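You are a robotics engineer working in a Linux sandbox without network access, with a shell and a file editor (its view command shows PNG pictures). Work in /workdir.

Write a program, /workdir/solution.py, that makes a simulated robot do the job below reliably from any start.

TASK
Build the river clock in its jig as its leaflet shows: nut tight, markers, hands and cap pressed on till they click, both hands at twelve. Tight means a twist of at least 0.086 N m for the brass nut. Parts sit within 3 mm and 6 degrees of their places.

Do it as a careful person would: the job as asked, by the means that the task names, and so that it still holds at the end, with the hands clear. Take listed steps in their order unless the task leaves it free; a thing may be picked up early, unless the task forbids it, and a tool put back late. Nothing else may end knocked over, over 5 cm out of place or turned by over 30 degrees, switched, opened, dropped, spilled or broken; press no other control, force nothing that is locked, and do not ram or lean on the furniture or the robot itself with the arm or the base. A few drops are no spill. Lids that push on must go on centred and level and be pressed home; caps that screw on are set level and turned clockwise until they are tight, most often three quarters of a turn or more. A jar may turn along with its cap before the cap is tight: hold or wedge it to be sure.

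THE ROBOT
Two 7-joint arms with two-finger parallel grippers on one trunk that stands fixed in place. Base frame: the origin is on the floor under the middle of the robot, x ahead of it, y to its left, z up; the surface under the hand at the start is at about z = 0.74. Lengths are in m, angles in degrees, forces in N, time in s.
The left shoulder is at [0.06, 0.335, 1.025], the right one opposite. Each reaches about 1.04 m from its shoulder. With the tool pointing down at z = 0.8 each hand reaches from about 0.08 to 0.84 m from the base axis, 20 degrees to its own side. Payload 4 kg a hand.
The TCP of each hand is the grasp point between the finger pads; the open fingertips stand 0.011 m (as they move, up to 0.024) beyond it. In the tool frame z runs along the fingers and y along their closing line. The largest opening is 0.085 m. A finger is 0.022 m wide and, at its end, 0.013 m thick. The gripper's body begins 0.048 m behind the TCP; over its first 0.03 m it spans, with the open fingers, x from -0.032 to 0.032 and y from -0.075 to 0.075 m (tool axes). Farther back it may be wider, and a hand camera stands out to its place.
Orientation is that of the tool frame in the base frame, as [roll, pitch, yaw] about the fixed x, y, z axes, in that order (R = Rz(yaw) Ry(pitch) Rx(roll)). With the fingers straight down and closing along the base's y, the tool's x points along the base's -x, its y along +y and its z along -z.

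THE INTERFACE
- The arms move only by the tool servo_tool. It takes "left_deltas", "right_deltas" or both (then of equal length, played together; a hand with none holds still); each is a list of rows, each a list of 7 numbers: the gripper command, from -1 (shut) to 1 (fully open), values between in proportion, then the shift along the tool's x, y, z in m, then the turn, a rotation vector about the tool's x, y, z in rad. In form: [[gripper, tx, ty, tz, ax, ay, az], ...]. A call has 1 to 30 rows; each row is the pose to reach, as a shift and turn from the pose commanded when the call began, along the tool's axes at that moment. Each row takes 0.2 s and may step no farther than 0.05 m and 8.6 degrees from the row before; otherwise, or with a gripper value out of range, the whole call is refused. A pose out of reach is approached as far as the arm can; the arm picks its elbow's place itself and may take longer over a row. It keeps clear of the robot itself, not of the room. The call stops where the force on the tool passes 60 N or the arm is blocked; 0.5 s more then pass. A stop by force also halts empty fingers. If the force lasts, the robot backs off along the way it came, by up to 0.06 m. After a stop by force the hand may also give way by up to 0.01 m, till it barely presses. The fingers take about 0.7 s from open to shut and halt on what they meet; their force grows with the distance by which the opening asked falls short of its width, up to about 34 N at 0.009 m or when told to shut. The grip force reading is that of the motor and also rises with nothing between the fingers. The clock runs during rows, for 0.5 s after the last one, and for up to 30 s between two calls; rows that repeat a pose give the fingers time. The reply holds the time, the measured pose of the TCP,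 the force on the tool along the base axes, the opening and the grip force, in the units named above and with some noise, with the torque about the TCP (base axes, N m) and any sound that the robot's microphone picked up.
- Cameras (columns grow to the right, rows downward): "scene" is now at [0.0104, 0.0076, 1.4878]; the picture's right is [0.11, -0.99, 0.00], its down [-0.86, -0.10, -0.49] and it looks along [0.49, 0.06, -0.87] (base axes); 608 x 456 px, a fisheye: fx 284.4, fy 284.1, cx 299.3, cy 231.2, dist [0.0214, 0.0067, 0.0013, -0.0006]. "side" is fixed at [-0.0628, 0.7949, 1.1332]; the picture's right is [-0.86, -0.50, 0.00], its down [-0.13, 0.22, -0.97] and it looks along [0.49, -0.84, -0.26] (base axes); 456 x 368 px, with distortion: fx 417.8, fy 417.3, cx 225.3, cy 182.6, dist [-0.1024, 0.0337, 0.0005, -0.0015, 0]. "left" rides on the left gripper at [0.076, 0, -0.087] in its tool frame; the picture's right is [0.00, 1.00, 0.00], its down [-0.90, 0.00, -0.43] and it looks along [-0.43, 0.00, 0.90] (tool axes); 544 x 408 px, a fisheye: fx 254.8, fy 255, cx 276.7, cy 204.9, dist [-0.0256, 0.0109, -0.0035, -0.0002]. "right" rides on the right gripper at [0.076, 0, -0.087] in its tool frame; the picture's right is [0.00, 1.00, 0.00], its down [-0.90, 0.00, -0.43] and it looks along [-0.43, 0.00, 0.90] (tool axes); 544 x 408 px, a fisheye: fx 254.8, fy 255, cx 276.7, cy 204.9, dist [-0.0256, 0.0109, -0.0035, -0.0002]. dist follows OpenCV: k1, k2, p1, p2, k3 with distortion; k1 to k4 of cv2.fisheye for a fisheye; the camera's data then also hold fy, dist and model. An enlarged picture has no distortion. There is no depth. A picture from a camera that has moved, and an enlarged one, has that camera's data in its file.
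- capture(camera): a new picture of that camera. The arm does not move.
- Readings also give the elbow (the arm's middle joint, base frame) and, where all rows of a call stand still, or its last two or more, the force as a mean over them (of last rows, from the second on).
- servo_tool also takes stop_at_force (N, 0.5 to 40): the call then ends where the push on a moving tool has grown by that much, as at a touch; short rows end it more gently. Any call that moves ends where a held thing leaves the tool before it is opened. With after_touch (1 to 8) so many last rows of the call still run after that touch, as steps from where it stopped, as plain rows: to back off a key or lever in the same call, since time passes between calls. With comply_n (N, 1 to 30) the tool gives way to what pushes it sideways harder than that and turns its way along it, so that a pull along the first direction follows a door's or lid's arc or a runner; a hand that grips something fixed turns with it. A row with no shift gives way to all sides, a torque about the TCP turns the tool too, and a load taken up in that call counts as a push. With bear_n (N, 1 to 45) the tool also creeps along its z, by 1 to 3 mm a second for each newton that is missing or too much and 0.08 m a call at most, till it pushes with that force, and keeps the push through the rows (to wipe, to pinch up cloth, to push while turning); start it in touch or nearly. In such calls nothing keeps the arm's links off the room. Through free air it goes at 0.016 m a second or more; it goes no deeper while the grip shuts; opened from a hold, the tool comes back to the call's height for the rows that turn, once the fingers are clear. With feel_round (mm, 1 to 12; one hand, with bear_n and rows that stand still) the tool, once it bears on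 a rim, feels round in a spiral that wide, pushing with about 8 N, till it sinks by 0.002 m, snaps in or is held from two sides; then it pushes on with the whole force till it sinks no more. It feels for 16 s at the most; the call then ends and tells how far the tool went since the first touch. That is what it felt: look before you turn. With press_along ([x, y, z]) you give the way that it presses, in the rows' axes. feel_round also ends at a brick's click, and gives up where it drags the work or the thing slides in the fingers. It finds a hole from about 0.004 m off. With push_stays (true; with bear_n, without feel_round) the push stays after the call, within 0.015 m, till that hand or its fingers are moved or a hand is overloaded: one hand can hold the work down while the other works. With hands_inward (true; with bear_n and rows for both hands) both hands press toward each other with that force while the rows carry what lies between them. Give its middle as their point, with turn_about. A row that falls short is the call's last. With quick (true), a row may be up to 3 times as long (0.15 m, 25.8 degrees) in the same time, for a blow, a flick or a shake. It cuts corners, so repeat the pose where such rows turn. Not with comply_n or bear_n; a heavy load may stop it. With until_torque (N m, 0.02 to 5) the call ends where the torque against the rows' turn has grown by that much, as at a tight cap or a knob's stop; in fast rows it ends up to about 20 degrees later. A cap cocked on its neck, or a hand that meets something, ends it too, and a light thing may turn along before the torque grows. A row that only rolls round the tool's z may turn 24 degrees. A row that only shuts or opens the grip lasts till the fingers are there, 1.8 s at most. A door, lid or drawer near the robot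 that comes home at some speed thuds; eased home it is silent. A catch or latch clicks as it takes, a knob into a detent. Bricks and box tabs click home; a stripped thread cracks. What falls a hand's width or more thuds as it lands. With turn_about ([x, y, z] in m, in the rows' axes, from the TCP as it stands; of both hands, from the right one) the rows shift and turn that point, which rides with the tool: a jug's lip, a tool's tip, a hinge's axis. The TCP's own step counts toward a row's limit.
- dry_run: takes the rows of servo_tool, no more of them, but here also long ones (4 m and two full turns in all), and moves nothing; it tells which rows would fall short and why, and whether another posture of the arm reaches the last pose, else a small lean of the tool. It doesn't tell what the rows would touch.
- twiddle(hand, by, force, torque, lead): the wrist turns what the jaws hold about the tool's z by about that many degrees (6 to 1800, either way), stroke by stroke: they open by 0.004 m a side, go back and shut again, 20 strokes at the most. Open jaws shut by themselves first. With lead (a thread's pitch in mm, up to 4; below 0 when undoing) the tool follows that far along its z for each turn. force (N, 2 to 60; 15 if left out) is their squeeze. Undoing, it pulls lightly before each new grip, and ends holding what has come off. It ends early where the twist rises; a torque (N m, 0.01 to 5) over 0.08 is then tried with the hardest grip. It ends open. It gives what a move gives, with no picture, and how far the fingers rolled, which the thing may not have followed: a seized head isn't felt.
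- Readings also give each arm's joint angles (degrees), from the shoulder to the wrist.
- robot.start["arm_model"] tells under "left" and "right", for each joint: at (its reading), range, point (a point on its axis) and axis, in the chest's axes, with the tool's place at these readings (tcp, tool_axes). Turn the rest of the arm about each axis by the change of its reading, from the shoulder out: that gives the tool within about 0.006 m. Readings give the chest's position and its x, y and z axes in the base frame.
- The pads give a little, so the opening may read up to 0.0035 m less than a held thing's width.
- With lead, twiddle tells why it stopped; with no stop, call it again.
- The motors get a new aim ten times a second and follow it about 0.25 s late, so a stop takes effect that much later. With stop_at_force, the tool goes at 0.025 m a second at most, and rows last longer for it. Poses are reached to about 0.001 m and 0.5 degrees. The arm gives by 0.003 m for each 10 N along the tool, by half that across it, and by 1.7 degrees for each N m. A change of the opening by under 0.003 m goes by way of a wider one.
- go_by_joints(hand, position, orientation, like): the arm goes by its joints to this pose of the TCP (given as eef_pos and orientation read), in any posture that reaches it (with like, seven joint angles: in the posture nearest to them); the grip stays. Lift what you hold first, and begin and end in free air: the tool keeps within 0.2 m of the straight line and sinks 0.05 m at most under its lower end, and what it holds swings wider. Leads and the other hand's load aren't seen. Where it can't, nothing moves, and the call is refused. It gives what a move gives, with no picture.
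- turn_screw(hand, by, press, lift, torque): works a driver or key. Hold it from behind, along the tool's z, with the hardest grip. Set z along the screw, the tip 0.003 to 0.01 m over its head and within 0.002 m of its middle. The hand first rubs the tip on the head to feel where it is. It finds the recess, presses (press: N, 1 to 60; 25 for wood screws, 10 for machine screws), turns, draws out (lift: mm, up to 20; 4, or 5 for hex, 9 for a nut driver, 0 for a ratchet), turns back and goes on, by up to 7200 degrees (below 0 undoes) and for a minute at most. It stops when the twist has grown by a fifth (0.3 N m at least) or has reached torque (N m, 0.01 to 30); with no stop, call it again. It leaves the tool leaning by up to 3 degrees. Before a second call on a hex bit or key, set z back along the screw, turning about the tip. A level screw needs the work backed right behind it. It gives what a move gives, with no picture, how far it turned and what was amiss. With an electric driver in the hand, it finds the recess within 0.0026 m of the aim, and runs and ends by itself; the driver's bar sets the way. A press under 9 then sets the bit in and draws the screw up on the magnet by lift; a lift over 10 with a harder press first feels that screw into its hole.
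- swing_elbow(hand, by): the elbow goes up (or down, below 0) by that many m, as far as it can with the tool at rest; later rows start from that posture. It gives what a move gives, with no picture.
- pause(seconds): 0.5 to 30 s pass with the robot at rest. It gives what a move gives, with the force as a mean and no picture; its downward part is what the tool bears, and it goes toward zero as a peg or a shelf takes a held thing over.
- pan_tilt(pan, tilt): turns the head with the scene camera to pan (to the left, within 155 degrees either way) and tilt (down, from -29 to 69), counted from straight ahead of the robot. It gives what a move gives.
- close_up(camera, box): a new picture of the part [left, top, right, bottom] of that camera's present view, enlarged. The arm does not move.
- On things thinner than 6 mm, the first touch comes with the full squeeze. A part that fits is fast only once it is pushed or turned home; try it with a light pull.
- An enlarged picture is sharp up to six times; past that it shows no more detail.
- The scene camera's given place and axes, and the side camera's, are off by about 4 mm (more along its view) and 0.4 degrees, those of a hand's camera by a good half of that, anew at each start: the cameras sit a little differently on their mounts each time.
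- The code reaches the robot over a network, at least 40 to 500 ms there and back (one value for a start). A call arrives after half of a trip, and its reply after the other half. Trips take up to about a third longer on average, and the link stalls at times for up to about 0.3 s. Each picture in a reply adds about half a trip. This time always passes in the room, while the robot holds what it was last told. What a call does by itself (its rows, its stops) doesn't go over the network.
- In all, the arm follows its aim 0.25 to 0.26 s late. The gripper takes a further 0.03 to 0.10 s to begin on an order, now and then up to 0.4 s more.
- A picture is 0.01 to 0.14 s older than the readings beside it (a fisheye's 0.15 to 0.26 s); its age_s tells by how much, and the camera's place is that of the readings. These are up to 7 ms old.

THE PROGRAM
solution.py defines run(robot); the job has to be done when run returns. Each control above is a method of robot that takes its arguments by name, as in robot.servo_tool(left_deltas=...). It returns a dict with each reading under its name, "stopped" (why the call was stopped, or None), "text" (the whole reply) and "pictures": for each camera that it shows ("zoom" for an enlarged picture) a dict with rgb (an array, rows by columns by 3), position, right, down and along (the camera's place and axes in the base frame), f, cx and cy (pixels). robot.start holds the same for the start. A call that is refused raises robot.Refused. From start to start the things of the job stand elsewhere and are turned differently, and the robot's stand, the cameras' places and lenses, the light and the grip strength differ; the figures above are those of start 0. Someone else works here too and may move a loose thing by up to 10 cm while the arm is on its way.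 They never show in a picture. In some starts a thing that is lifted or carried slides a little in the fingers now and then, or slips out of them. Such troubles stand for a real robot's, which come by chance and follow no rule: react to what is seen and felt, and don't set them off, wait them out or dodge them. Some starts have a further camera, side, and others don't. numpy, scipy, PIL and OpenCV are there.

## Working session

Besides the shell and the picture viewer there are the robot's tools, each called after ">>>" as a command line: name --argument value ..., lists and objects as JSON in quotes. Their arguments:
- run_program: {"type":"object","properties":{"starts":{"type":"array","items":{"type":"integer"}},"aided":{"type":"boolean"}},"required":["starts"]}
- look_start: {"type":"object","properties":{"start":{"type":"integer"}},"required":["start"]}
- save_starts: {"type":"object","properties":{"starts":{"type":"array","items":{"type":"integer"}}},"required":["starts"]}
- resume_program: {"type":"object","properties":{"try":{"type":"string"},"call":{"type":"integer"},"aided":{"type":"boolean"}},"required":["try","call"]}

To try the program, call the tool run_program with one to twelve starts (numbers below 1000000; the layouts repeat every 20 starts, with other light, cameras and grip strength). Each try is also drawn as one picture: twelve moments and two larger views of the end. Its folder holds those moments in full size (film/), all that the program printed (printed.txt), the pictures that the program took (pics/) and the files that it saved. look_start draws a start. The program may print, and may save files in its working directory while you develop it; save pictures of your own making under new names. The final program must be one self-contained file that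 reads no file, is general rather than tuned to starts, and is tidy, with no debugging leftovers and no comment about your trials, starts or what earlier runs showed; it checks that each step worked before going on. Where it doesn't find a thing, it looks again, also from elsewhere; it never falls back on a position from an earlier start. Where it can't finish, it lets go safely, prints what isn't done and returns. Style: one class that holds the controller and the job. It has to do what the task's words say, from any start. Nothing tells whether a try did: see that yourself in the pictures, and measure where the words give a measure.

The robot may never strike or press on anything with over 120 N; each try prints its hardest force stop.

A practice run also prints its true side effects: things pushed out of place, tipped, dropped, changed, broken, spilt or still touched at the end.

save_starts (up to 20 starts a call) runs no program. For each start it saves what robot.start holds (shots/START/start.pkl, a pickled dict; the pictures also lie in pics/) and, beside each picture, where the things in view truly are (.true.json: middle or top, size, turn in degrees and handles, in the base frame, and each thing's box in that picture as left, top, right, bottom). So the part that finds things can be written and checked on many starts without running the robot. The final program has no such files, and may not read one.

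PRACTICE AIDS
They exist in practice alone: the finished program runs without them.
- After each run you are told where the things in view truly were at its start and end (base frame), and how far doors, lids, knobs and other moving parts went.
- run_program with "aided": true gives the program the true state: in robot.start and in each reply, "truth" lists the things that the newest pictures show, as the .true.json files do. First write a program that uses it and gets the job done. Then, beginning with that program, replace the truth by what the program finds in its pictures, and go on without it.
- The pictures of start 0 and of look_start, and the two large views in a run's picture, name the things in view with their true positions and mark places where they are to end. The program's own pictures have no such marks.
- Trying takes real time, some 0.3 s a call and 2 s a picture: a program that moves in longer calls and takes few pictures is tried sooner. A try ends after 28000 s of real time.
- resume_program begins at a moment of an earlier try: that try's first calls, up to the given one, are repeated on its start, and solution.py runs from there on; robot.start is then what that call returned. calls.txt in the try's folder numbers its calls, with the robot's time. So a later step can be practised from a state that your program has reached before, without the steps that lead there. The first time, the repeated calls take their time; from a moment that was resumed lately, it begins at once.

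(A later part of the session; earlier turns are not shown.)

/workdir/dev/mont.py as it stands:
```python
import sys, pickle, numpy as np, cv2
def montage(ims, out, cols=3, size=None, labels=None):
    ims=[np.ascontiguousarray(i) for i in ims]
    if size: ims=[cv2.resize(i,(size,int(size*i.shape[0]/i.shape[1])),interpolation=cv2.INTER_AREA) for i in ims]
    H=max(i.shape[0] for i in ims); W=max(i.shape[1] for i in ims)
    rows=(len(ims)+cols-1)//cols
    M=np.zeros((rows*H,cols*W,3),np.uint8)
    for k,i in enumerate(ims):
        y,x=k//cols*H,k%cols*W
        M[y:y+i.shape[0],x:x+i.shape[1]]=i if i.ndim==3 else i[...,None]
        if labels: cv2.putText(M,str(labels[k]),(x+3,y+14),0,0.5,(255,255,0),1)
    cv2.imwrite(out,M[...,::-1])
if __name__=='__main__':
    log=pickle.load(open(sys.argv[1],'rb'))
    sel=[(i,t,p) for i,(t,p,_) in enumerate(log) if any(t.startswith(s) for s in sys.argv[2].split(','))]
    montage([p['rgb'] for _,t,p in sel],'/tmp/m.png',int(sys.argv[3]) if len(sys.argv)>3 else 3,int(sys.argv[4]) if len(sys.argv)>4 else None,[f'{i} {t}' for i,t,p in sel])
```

```bash
cd /workdir; ls; ls dev runs; cat dev/vis.py
```

```text
__pycache__
dev
pics
runs
shots
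solution.py
start0
dev:
an3.py
an5.py
arm_model.pkl
ba0.py
base.py
e1.py
e10.py
e11.py
e12.py
e13.py
e14.py
e15.py
e2.py
e3.py
e4.py
e5.py
e6.py
e7.py
e8.py
e9.py
kin.py
meas.py
mont.py
vis.py

runs:
002_start0
003_start0
004_start0
005_start0
006_start0
007_start0
008_start0
009_start0
010_start0
011_start0
012_start0
013_start0
014_start0
015_start0
016_start0
017_start0
017_start1
018_start11
018_start13
018_start16
018_start18
018_start19
018_start2
018_start3
018_start4
018_start5
018_start7
018_start8
018_start9
019_start3
020_start3
021_start11
021_start13
021_start14
021_start18
021_start2
021_start3
021_start5
import itertools, pickle, glob, sys
import cv2, numpy as np
from scipy.spatial.transform import Rotation as Rot
sys.path.insert(0,'dev')
from mont import montage
MM=1e-3
MOUNT=np.array([0.076,0,-0.087]); MOUNT_TURN=Rot.from_euler('y',-25.5,degrees=True)*Rot.from_euler('z',90,degrees=True)
def yawed(a): return Rot.from_euler('z',a,degrees=True)
def tip(w): return 0.011+np.sqrt(0.057**2-(w/2-0.0055)**2)-0.0434
def view(p,st=None,hand=None,off=np.zeros(3)):
    axes=np.array([p['right'],p['down'],p['along']]).T; v=dict(rgb=p['rgb'],f=p['f'],c=np.array([p['cx'],p['cy']]),origin=p['position'],axes=axes)
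    if hand:
        turn=Rot.from_matrix(axes)*MOUNT_TURN.inv(); tcp=(st[hand+'_eef_pos']+p['position']-turn.apply(MOUNT))/2
        v.update(tcp=tcp,turn=turn,origin=tcp+turn.apply(MOUNT+off))
    return v
def project(v,P):
    d=(P-v['origin'])@v['axes']; return v['c']+v['f']*d[...,:2]/np.maximum(d[...,2:],1e-3)
def arc(r,z=0,c=(0,0),a0=0,a1=360,n=40):
    a=np.radians(a0+(a1-a0)*(np.arange(n)+.5)/n); cs,sn=np.cos(a),np.sin(a)
    return np.stack([np.stack([c[0]+r*cs,c[1]+r*sn,z+0*a],1),np.stack([-sn,cs,0*a],1)],1)
def chain(pts,n=8):
    pts=np.array(pts,float); t=((np.arange(n)+.5)/n)[:,None]
    return np.concatenate([np.stack([a+(b-a)*t,(b-a)/np.linalg.norm(b-a)+0*t],1) for a,b in zip(pts,pts[1:])])
def box(x0,x1,y0,y1,z,n=10): return chain([(x0,y0,z),(x1,y0,z),(x1,y1,z),(x0,y1,z),(x0,y0,z)],n)
def placed(outline,poses):
    c,s=np.cos(np.radians(poses[:,3]))[:,None,None],np.sin(np.radians(poses[:,3]))[:,None,None]
    ends=np.stack([outline[:,0],outline[:,0]+outline[:,1]*1e-3],1)
    x,y,z=ends[...,0],ends[...,1],ends[...,2]
    return (np.stack([c*x-s*y,s*x+c*y,z+0*c],-1)+poses[:,None,None,:3]).astype('f4')
def fit(v,outline,guess,spans,step):
    best=np.array(guess,float); spans=np.array(spans,float)
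    scale=v['f']/((best[:3]+outline[:,0].mean(0)-v['origin'])@v['axes'][:,2])
    unit=np.array([1,1,1,np.degrees(1/np.hypot(*outline[:,0,:2].T).max())])
    img=np.log(v['rgb'].astype('f4')+12); free=spans>0
    while True:
        sigma=max(1.2,0.7*step*scale)
        b=cv2.GaussianBlur(img,(0,0),sigma); gx,gy=(cv2.Sobel(b,-1,*d,scale=sigma/8) for d in ((1,0),(0,1)))
        J=np.dstack([(gx*gx).mean(2),(gx*gy).mean(2),(gy*gy).mean(2)])
        counts=np.ceil(spans/(step*unit)-1e-6).astype(int)
        grid=best+np.array(list(itertools.product(*[range(-k,k+1) for k in counts])))*step*unit
        sc=[]
        for part in np.array_split(grid,len(grid)*len(outline)//100000+1):
            uv=project(v,placed(outline,part)).astype('f4'); t=uv[:,:,1]-uv[:,:,0]; t/=np.linalg.norm(t,axis=-1,keepdims=True)+1e-9
            j=cv2.remap(J,np.ascontiguousarray(uv[:,:,0]),None,cv2.INTER_LINEAR)
            along=j[...,0]*t[...,0]**2+2*j[...,1]*t[...,0]*t[...,1]+j[...,2]*t[...,1]**2
            across=np.sqrt(np.abs(j[...,0]+j[...,2]-along)); along=np.sqrt(np.abs(along))
            sc.append((across/(across+0.06)-along/(along+0.06)).mean(1))
        sc=np.concatenate(sc); best=grid[sc.argmax()]
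        if step*scale<0.5 or step<0.1*MM: return best,float(sc.max())
        spans=free*unit*step; step/=2
def draw(v,outline,pose,im=None,crop=True):
    im=v['rgb'].copy() if im is None else im; uv=project(v,placed(outline,np.array([pose])))[0,:,0]
    for p in uv: cv2.circle(im,tuple(np.round(p*16).astype(int)),16,(255,0,255),-1,cv2.LINE_AA,4)
    if not crop: return im
    c=(uv.min(0)+uv.max(0))/2; r=np.ptp(uv,axis=0).max()*0.6+8
    return cv2.warpAffine(im,np.array([[200/r,0,200-200/r*c[0]],[0,200/r,200-200/r*c[1]]]),(400,400),flags=cv2.INTER_CUBIC)
def fingers(w,T=7.5*MM):
    z=tip(w); return np.concatenate([chain([(.011,s*(w/2+T),z-.005),(.011,s*(w/2+T),z),(.011,s*w/2,z),(-.011,s*w/2,z),(-.011,s*w/2,z-.018)],8) for s in (-1,1)])
def calib(p,st,hand,**kw):
    v=dict(view(p),origin=MOUNT,axes=MOUNT_TURN.as_matrix()); o=fingers(st[hand+'_opening'],**kw)
    pose,sc=fit(v,o,[0,0,0,0],[.006,.006,.006,0],.001); return -pose[:3],sc,draw(v,o,pose)
def load(d):
    L=pickle.load(open(d+'/log.pkl','rb')); return {t:(p,s) for t,p,s in L}
RUNS=sorted(glob.glob('runs/021_start*'))
def fingers(w,T=7.5*MM,d=-0.8*MM,dz=-2.2*MM):
    z=tip(w)+dz; w=w+d; return np.concatenate([chain([(.011,s*(w/2+T),z-.005),(.011,s*(w/2+T),z),(.011,s*w/2,z),(-.011,s*w/2,z),(-.011,s*w/2,z-.018)],8) for s in (-1,1)])
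def drum(v,at,r,top,bottom=None,bore=None):
    d=v['origin']-at; a=np.degrees(np.arctan2(d[1],d[0]))
    o=[arc(r,top)] if bottom is None else [arc(r,top,a0=a+90,a1=a+270,n=24),arc(r,bottom,a0=a-90,a1=a+90,n=16)]
    if bore: o.append(arc(bore,top,n=24))
    return np.concatenate(o)
def dial_outline():
    o=[arc(.09,0,a0=-150,a1=150,n=60),chain([(-.079,-.042,0),(-.079,.042,0)],14),arc(.0043,0,n=8)]
    for k in range(12): a=np.radians(30*k); o.append(arc(.005 if k%3==0 else .00365,0,(.063*np.cos(a),.063*np.sin(a)),n=8))
    return np.concatenate(o)
def ortho(v,c,half,z,res):
    gx,gy=(np.arange(h,-h,-res) for h in np.broadcast_to(half,2)); W=np.stack(np.broadcast_arrays(c[0]+gx[:,None],c[1]+gy,z),-1); uv=project(v,W).astype('f4')
    return cv2.remap(v['rgb'],uv,None,cv2.INTER_LINEAR),W
```

```bash
cd /workdir; cat dev/base.py; cat dev/mont.py; cat dev/kin.py
```

```text
import numpy as np, pickle
from scipy.spatial.transform import Rotation as Rot

DOWN = Rot.from_euler('xyz', [180, 0, 180], degrees=True)
def rz(a): return Rot.from_euler('z', a, degrees=True)
def ry(a): return Rot.from_euler('y', a, degrees=True)
def rx(a): return Rot.from_euler('x', a, degrees=True)

def proj(p, X):
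    d = np.asarray(X, float) - p['position']
    x, y, z = d @ p['right'], d @ p['down'], d @ p['along']
    if p.get('model') == 'fisheye':
        r = np.hypot(x, y) + 1e-12; th = np.arctan2(r, z); k = p['dist']
        td = th * (1 + k[0]*th**2 + k[1]*th**4 + k[2]*th**6 + k[3]*th**8)
        return np.stack([p['cx'] + p['f']*td*x/r, p['cy'] + p['fy']*td*y/r], -1)
    return np.stack([p['cx'] + p['f']*x/z, p['cy'] + p['f']*y/z], -1)

class X:
    def __init__(s, robot):
        s.r = robot; s.st = dict(robot.start); s.cmd = {}; s.g = {}
        if 'left_eef_pos' not in s.st: print(robot.start.get('text')); s.st.update(robot.pause(seconds=0.5))
        s.cams = dict(robot.start.get('pictures', {}))
        for h in ('left', 'right'): s.cams[h] = dict(f=254.8, fy=255., cx=276.7, cy=204.9, dist=np.array([-0.0256, 0.0109, -0.0035, -0.0002]), model='fisheye', rgb=np.zeros((408, 544, 3)))
        for h in ('left', 'right'):
            s.sync(h); s.g[h] = 1.0 if s.st[h+'_opening'] > 0.08 else -1.0
        s.log = []; s.q = False
    def pose(s, h):
        return np.array(s.st[h+'_eef_pos']), Rot.from_euler('xyz', s.st[h+'_orientation'], degrees=True)
    def sync(s, h): s.cmd[h] = s.pose(h)
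    def brief(s, h, r, tag=''):
        extra = [l for l in r['text'].split('\n') if not l.startswith(('t:', 'left_', 'right_', 'chest', 'head', 'left joints', 'right joints'))]
        print(tag, 't', r.get('t'), s.st[h+'_eef_pos'], s.st[h+'_orientation'], 'F', s.st[h+'_ft_force'], 'M', s.st[h+'_moment'], 'op', s.st[h+'_opening'], s.st[h+'_grasp_force'], *(['q', s.st[h+'_joint angles']] if s.q else []), [e[:400] for e in extra])
    def call(s, h, name, tag='', **kw):
        r = getattr(s.r, name)(**kw); s.st.update({k: v for k, v in r.items() if k != 'pictures'}); s.brief(h, r, tag or name); return r
    def move(s, h, pos=None, R=None, g=None, step=0.035, astep=0.12, hold=0, tag='', **kw):
        p0, R0 = s.cmd[h]
        pos = p0 if pos is None else np.array(pos, float); R = R0 if R is None else R
        if g is not None: s.g[h] = g
        d = R0.inv().apply(pos-p0); rv = (R0.inv()*R).as_rotvec()
        n = int(max(np.linalg.norm(d)/step, np.linalg.norm(rv)/astep))+1
        if n + hold > 30:
            s.move(h, (p0+pos)/2, R0*Rot.from_rotvec(rv/2), None, step, astep, 0, tag, **kw)
            return s.move(h, pos, R, None, step, astep, hold, tag, **kw)
        rows = [[s.g[h], *(d*(i+1)/n), *(rv*(i+1)/n)] for i in range(n)]
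        rows += [rows[-1]]*hold
        r = s.call(h, 'servo_tool', tag or 'move', **{h+'_deltas': [list(map(float, x)) for x in rows]}, **kw)
        s.cmd[h] = (pos, R)
        if r['stopped'] and "row's line" in r['stopped'] and np.linalg.norm(pos-p0) > 1e-4:
            u = (pos-p0)/np.linalg.norm(pos-p0); s.cmd[h] = (p0+u*((s.pose(h)[0]-p0)@u), R)
        elif r['stopped'] or 'out of reach' in r['text'] or 'bear_n' in kw or 'comply_n' in kw: s.sync(h)
        return r
    def cam_now(s, h):
        p, R = s.pose(h); c = dict(s.cams[h])
        c['position'] = p + R.apply([0.076, 0, -0.087])
        c['right'], c['down'], c['along'] = R.apply([[0, 1, 0], [-0.9026, 0, -0.4305], [-0.4305, 0, 0.9026]])
        return c
    def zoom(s, h, P, half, tag=''):
        c = s.cam_now(h) if h in ('left', 'right') else s.cams[h]
        u, v = proj(c, P); w = max(half/np.linalg.norm(np.array(P)-c['position'])*c['f'], 30)
        H, W = c['rgb'].shape[:2]
        box = [int(max(0, u-w)), int(max(0, v-w)), int(min(W, u+w)), int(min(H, v+w))]
        r = s.r.close_up(camera=h, box=box); p = r['pictures']['zoom']
        pass
        s.log.append((tag, p, {k: v for k, v in s.st.items() if k not in ('truth', 'text', 'pictures')}))
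        return p
    def cap(s, h, tag=''):
        r = s.r.capture(camera=h); p = r['pictures'][h]
        s.log.append((tag, p, {k: v for k, v in s.st.items() if k not in ('truth', 'text', 'pictures')}))
        return p
    def look(s, h, P, dist, yaw, tilt, tag='', **kw):
        """camera at dist from P, optical axis through P; tilt = angle of the view from the vertical"""
        R = rz(yaw)*DOWN*ry(-(tilt-25.5))
        al = R.apply([-0.4305, 0, 0.9026])
        s.move(h, np.array(P) - al*dist - R.apply([0.076, 0, -0.087]), R, hold=3, tag=tag, **kw)
    def save(s): pickle.dump(s.log, open('log.pkl', 'wb'))

    def rel(s, h, d, **kw): return s.move(h, s.cmd[h][0]+np.array(d), **kw)
    def scene(s, P, half, tag):
        if 'scene' not in s.cams: s.cams['scene'] = s.r.capture(camera='scene')['pictures']['scene']
        return s.zoom('scene', P, half, tag)
    def tipzoom(s, h, tag, half=0.03):
        p, R = s.pose(h); return s.zoom(h, p+R.apply([0, 0, 0.028]), half, tag)
def G(w): return float(np.clip(w/0.085*2-1, -1, 1))
def tip(w): return 0.011+np.sqrt(0.057**2-(w/2-0.0055)**2)-0.0434
def fine(s, h, pos, R=None, tol=0.0009, tries=4, tag=''):
    pos=np.array(pos,float); b=s.brief; s.brief=lambda *a:None
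    d=pos-s.cmd[h][0]; n=np.linalg.norm(d)
    if n>0.012 or R is not None: s.move(h,pos-d/max(n,1e-9)*min(n,0.008),R)
    r=s.move(h,pos,step=0.003)
    for i in range(tries):
        e=pos-s.pose(h)[0]
        if np.abs(e).max()<tol: break
        r=s.rel(h,e*0.8,step=0.001)
    s.brief=b; s.brief(h,r,f'fine{i} {tag}')
X.fine=fine
def side(az, tilt=0):
    u=np.array([np.cos(np.radians(az)),np.sin(np.radians(az)),0]); z=-u; y=np.array([0,0,-1.])
    return u, Rot.from_matrix(np.array([np.cross(y,z),y,z]).T)*rx(-tilt)
def far(az, tilt=0):
    u,R=side(az,tilt); return u,R*rz(180)
import sys, pickle, numpy as np, cv2
def montage(ims, out, cols=3, size=None, labels=None):
    ims=[np.ascontiguousarray(i) for i in ims]
    if size: ims=[cv2.resize(i,(size,int(size*i.shape[0]/i.shape[1])),interpolation=cv2.INTER_AREA) for i in ims]
    H=max(i.shape[0] for i in ims); W=max(i.shape[1] for i in ims)
    rows=(len(ims)+cols-1)//cols
    M=np.zeros((rows*H,cols*W,3),np.uint8)
    for k,i in enumerate(ims):
        y,x=k//cols*H,k%cols*W
        M[y:y+i.shape[0],x:x+i.shape[1]]=i if i.ndim==3 else i[...,None]
        if labels: cv2.putText(M,str(labels[k]),(x+3,y+14),0,0.5,(255,255,0),1)
    cv2.imwrite(out,M[...,::-1])
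if __name__=='__main__':
    log=pickle.load(open(sys.argv[1],'rb'))
    sel=[(i,t,p) for i,(t,p,_) in enumerate(log) if any(t.startswith(s) for s in sys.argv[2].split(','))]
    montage([p['rgb'] for _,t,p in sel],'/tmp/m.png',int(sys.argv[3]) if len(sys.argv)>3 else 3,int(sys.argv[4]) if len(sys.argv)>4 else None,[f'{i} {t}' for i,t,p in sel])
import sys,pickle,json,glob; sys.path.insert(0,'dev')
from base import *
import cv2
from scipy.optimize import least_squares
AM=pickle.load(open('dev/arm_model.pkl','rb'))
def fk(h,q):
    m=AM[h]; R=np.eye(3); t=np.array([0,0,1.026]); pts=[]
    for a,p,dq in zip(m['axis'],m['point'],np.radians(np.array(q)-m['at'])):
        p=np.array(p); pts.append(R@p+t); Q=cv2.Rodrigues(np.array(a)/np.linalg.norm(a)*dq)[0]; t=t+R@(p-Q@p); R=R@Q
    return R@m['tcp']+t, R@np.array(m['tool_axes']).T, np.array(pts)
def ik(h,p,R,q0):
    lo,hi=np.array(AM[h]['range']).T; Rm=R.as_matrix()
    def res(q):
        t,Q,pts=fk(h,q); mg=np.minimum(q-lo,hi-q)
        return np.r_[(t-p)*1000,cv2.Rodrigues(Rm.T@Q)[0][:,0]*300,np.clip(25-mg,0,None)*0.03,(q-q0)*0.0005,max(0,1.2-pts[3][2])*1.0]
    s=least_squares(res,np.clip(q0,lo+1,hi-1),bounds=(lo,hi)); q=s.x
    return q,np.linalg.norm(s.fun[:6]),np.minimum(q-lo,hi-q).min(),fk(h,q)[2]
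def truth(i):
    th={}
    for f in glob.glob(f'shots/{i}/pics/*.true.json'):
        for t in json.load(open(f))['things']: th.setdefault(t['name'],t)
    return th
if __name__=='__main__':
    print(fk('left',[-81.4,109.3,-87.6,107.9,20.7,63.8,176.2])[:2])
    for i in range(20):
        p=pickle.load(open(f'shots/{i}/start.pkl','rb'))['pictures']['scene']
        g=np.arange(-.2,.2,.002); X_,Y=np.meshgrid(g,g,indexing='ij'); W=np.stack([.45+X_,.05+Y,0*X_+.80],-1); uv=proj(p,W).astype('f4')
        im=cv2.remap(p['rgb'],uv[...,0],uv[...,1],1).astype('f4'); m=((im[...,0]>2.2*im[...,1])&(im[...,0]>60)).astype('u1')
        n,l,s,c=cv2.connectedComponentsWithStats(m); k=np.argsort(-s[1:,4])[:2]+1; c=c[k]*.002-.2+[.05,.45]; c=c[np.argsort(c[:,0])][:,::-1]
        v=c[1]-c[0]; a=np.degrees(np.arctan2(-v[0],v[1])); J=c.mean(0)+rz(a).apply([.091,0,0])[:2]
        t=truth(i)['river dial']; dy=t['yaw']+90; C=np.array(t['centre'])-rz(dy).apply([.0055,0,0])
        d=C[:2]-J
        print(i,np.round(J,3),round(a),round(np.linalg.norm(v),3),'dial',np.round(C[:2],3),dy,'dist',np.linalg.norm(d).round(3),'az',round(np.degrees(np.arctan2(d[1],d[0]))-a))
    def far(az,tilt=0):
        u,R=side(az,tilt); return u,R*rz(180)
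    q0=np.array([-20,70,-30,110,-90,90,30.])
    for C,azs,tl in (([.465,.071,.817],(70,90,115),0),([.556,.268,.799],(90,120,150),7),([.416,.421,.799],(45,60,80),7),([.58,.38,.799],(65,90),7)):
        for az in azs:
            u,R=far(az,tl)
            for q00 in (q0,q0*[1,1,1,1,-1,-1,1]):
                q,e,m,pts=ik('left',np.array(C)+u*.085,R,q00); print(C,az,q.round(),round(e,1),round(m),pts[3].round(2),pts[5].round(2))
```

```bash
cd /workdir; diff <(cat dev/base.py) solution.py | head -150
```

```text
100a101,145
> LOG=open('trace.txt','w')
> def run(robot):
>     x = X(robot)
>     try: job(x,robot)
>     except Exception as e: print(repr(e))
>     x.save(); LOG.close()
> def job(x,robot):
>     pass; x.brief=lambda h,r,tag='':print(tag,r['t'],x.st[h+'_eef_pos'],x.st[h+'_elbow'],x.st[h+'_joint angles'],r['stopped'],'reach' in r['text'],file=LOG); x.cams.update(robot.start['pictures'])
>     T={}
>     def note():
>         d={}
>         for t in x.st.get('truth',[]): d.setdefault(t['name'],[]).append(t)
>         for k,v in d.items():
>             if len(v)>=len(T.get(k,[])): T[k]=v
>     def ease(h,P,R=None,g=None,fast=None):
>         P=np.array(P); up=np.array([0,0,1.]); x.move(h,P+up*0.022,R,g=g,step=0.04)
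>         p0,R0=x.cmd[h]; rows=[[x.g[h],*map(float,R0.inv().apply(P+up*d-p0)),0,0,0] for d in (.015,.01,.007,.005,.003,.0015,0)]
>         x.call(h,'servo_tool',**{h+'_deltas':rows}); x.cmd[h]=(P,R0)
>     for h,P,yaw in (('left',[0.42,0.42,1.04],90),('right',[0.45,-0.27,1.04],-90)):
>         x.call(h,'go_by_joints',hand=h,position=P,orientation=list((rz(yaw)*DOWN).as_euler('xyz',degrees=True)),like=[10,15,0,95,0,70,90]); x.cmd[h]=(np.array(P),rz(yaw)*DOWN)
>     x.call('left','pan_tilt',pan=6,tilt=58)
>     r=robot.capture(camera='scene'); x.st['truth']=r['truth']; note(); x.cams['scene']=r['pictures']['scene']; x.log.append(('scene',x.cams['scene'],{}))
>     x.scene([0.47,0.3,0.76],0.22,'sceneL'); x.scene([0.47,-0.12,0.76],0.26,'sceneR')
>     x.log.append(('truth',None,T))
>     M=T['clock movement'][0]; D=T['river dial'][0]; W=T['rubber washer'][0]; J=np.array([0.465,0.0705,0.79])
>     h='left'; R=rz(90)*DOWN
>     ease(h,J+[0,0.06,0.12],R,g=G(0.06)); x.zoom(h,J,0.12,'jig'); x.zoom(h,J,0.05,'pocket'); x.tipzoom(h,'Lf60',0.05)
>     R=rz(M['yaw']+180)*DOWN; C=np.array(M['centre'])
>     ease(h,[C[0],C[1],0.90],R,g=G(0.03)); x.tipzoom(h,'Lf30',0.03); x.zoom(h,C,0.10,'movhigh')
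>     ease(h,[C[0],C[1],0.85],R,g=G(0.08)); x.zoom(h,C,0.055,'mov')
>     x.move(h,[C[0],C[1],0.93]); C=np.array(D['centre'])
>     ease(h,C+[0,0.07,0.13],rz(90)*DOWN); x.zoom(h,C,0.115,'dial')
>     x.move(h,[0.40,0.40,1.0])
>     h='right'; a=W['yaw']+90; R=rz(a-90)*DOWN; o=np.array([*W['centre'][:2],0.756])
>     at=lambda u,v: o+rz(a).apply([u,v,0])
>     ease(h,at(-0.03,-0.15)+[0,0,0.14],R,g=G(0.06)); x.zoom(h,at(-0.03,-0.09),0.14,'parts'); x.tipzoom(h,'Rf60',0.05)
>     for n,u,v,w in (('rubber',0,0,.028),('steel',-.064,0,.023),('nut',0,-.055,.019),('cap',-.064,-.055,.012),('hour',-.0614,-.1254,.0135),('minute',-.0612,-.176,.0135)):
>         P=at(u,v); ease(h,P+[0,0,0.055],rz(a-180)*DOWN if n in ('hour','minute') else R,g=G(w+0.014)); x.zoom(h,P+rz(a).apply([0.015*(n in('hour','minute')),0,0]),0.045,n)
>         x.st['truth']=None
>     ms=T['brass hour marker']+T['maple hour marker']; C=np.mean([m['centre'] for m in ms],0); a=ms[0]['yaw']+90; R=rz(a-90)*DOWN; x.rel(h,[0,0,0.06])
>     ease(h,C+rz(a).apply([0,-0.06,0.14]),R,g=G(0.03)); x.zoom(h,C,0.14,'markers'); x.tipzoom(h,'Rf30',0.03)
>     for n,m,w in (('maple',ms[-1],.012),('brass',ms[2],.016)):
>         P=np.array([*m['centre'][:2],0.756]); ease(h,P+[0,0,0.055],R,g=G(w+0.012)); x.zoom(h,P,0.04,n)
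>     x.move(h,x.cmd[h][0]+[0,0,0.1])
>     
```

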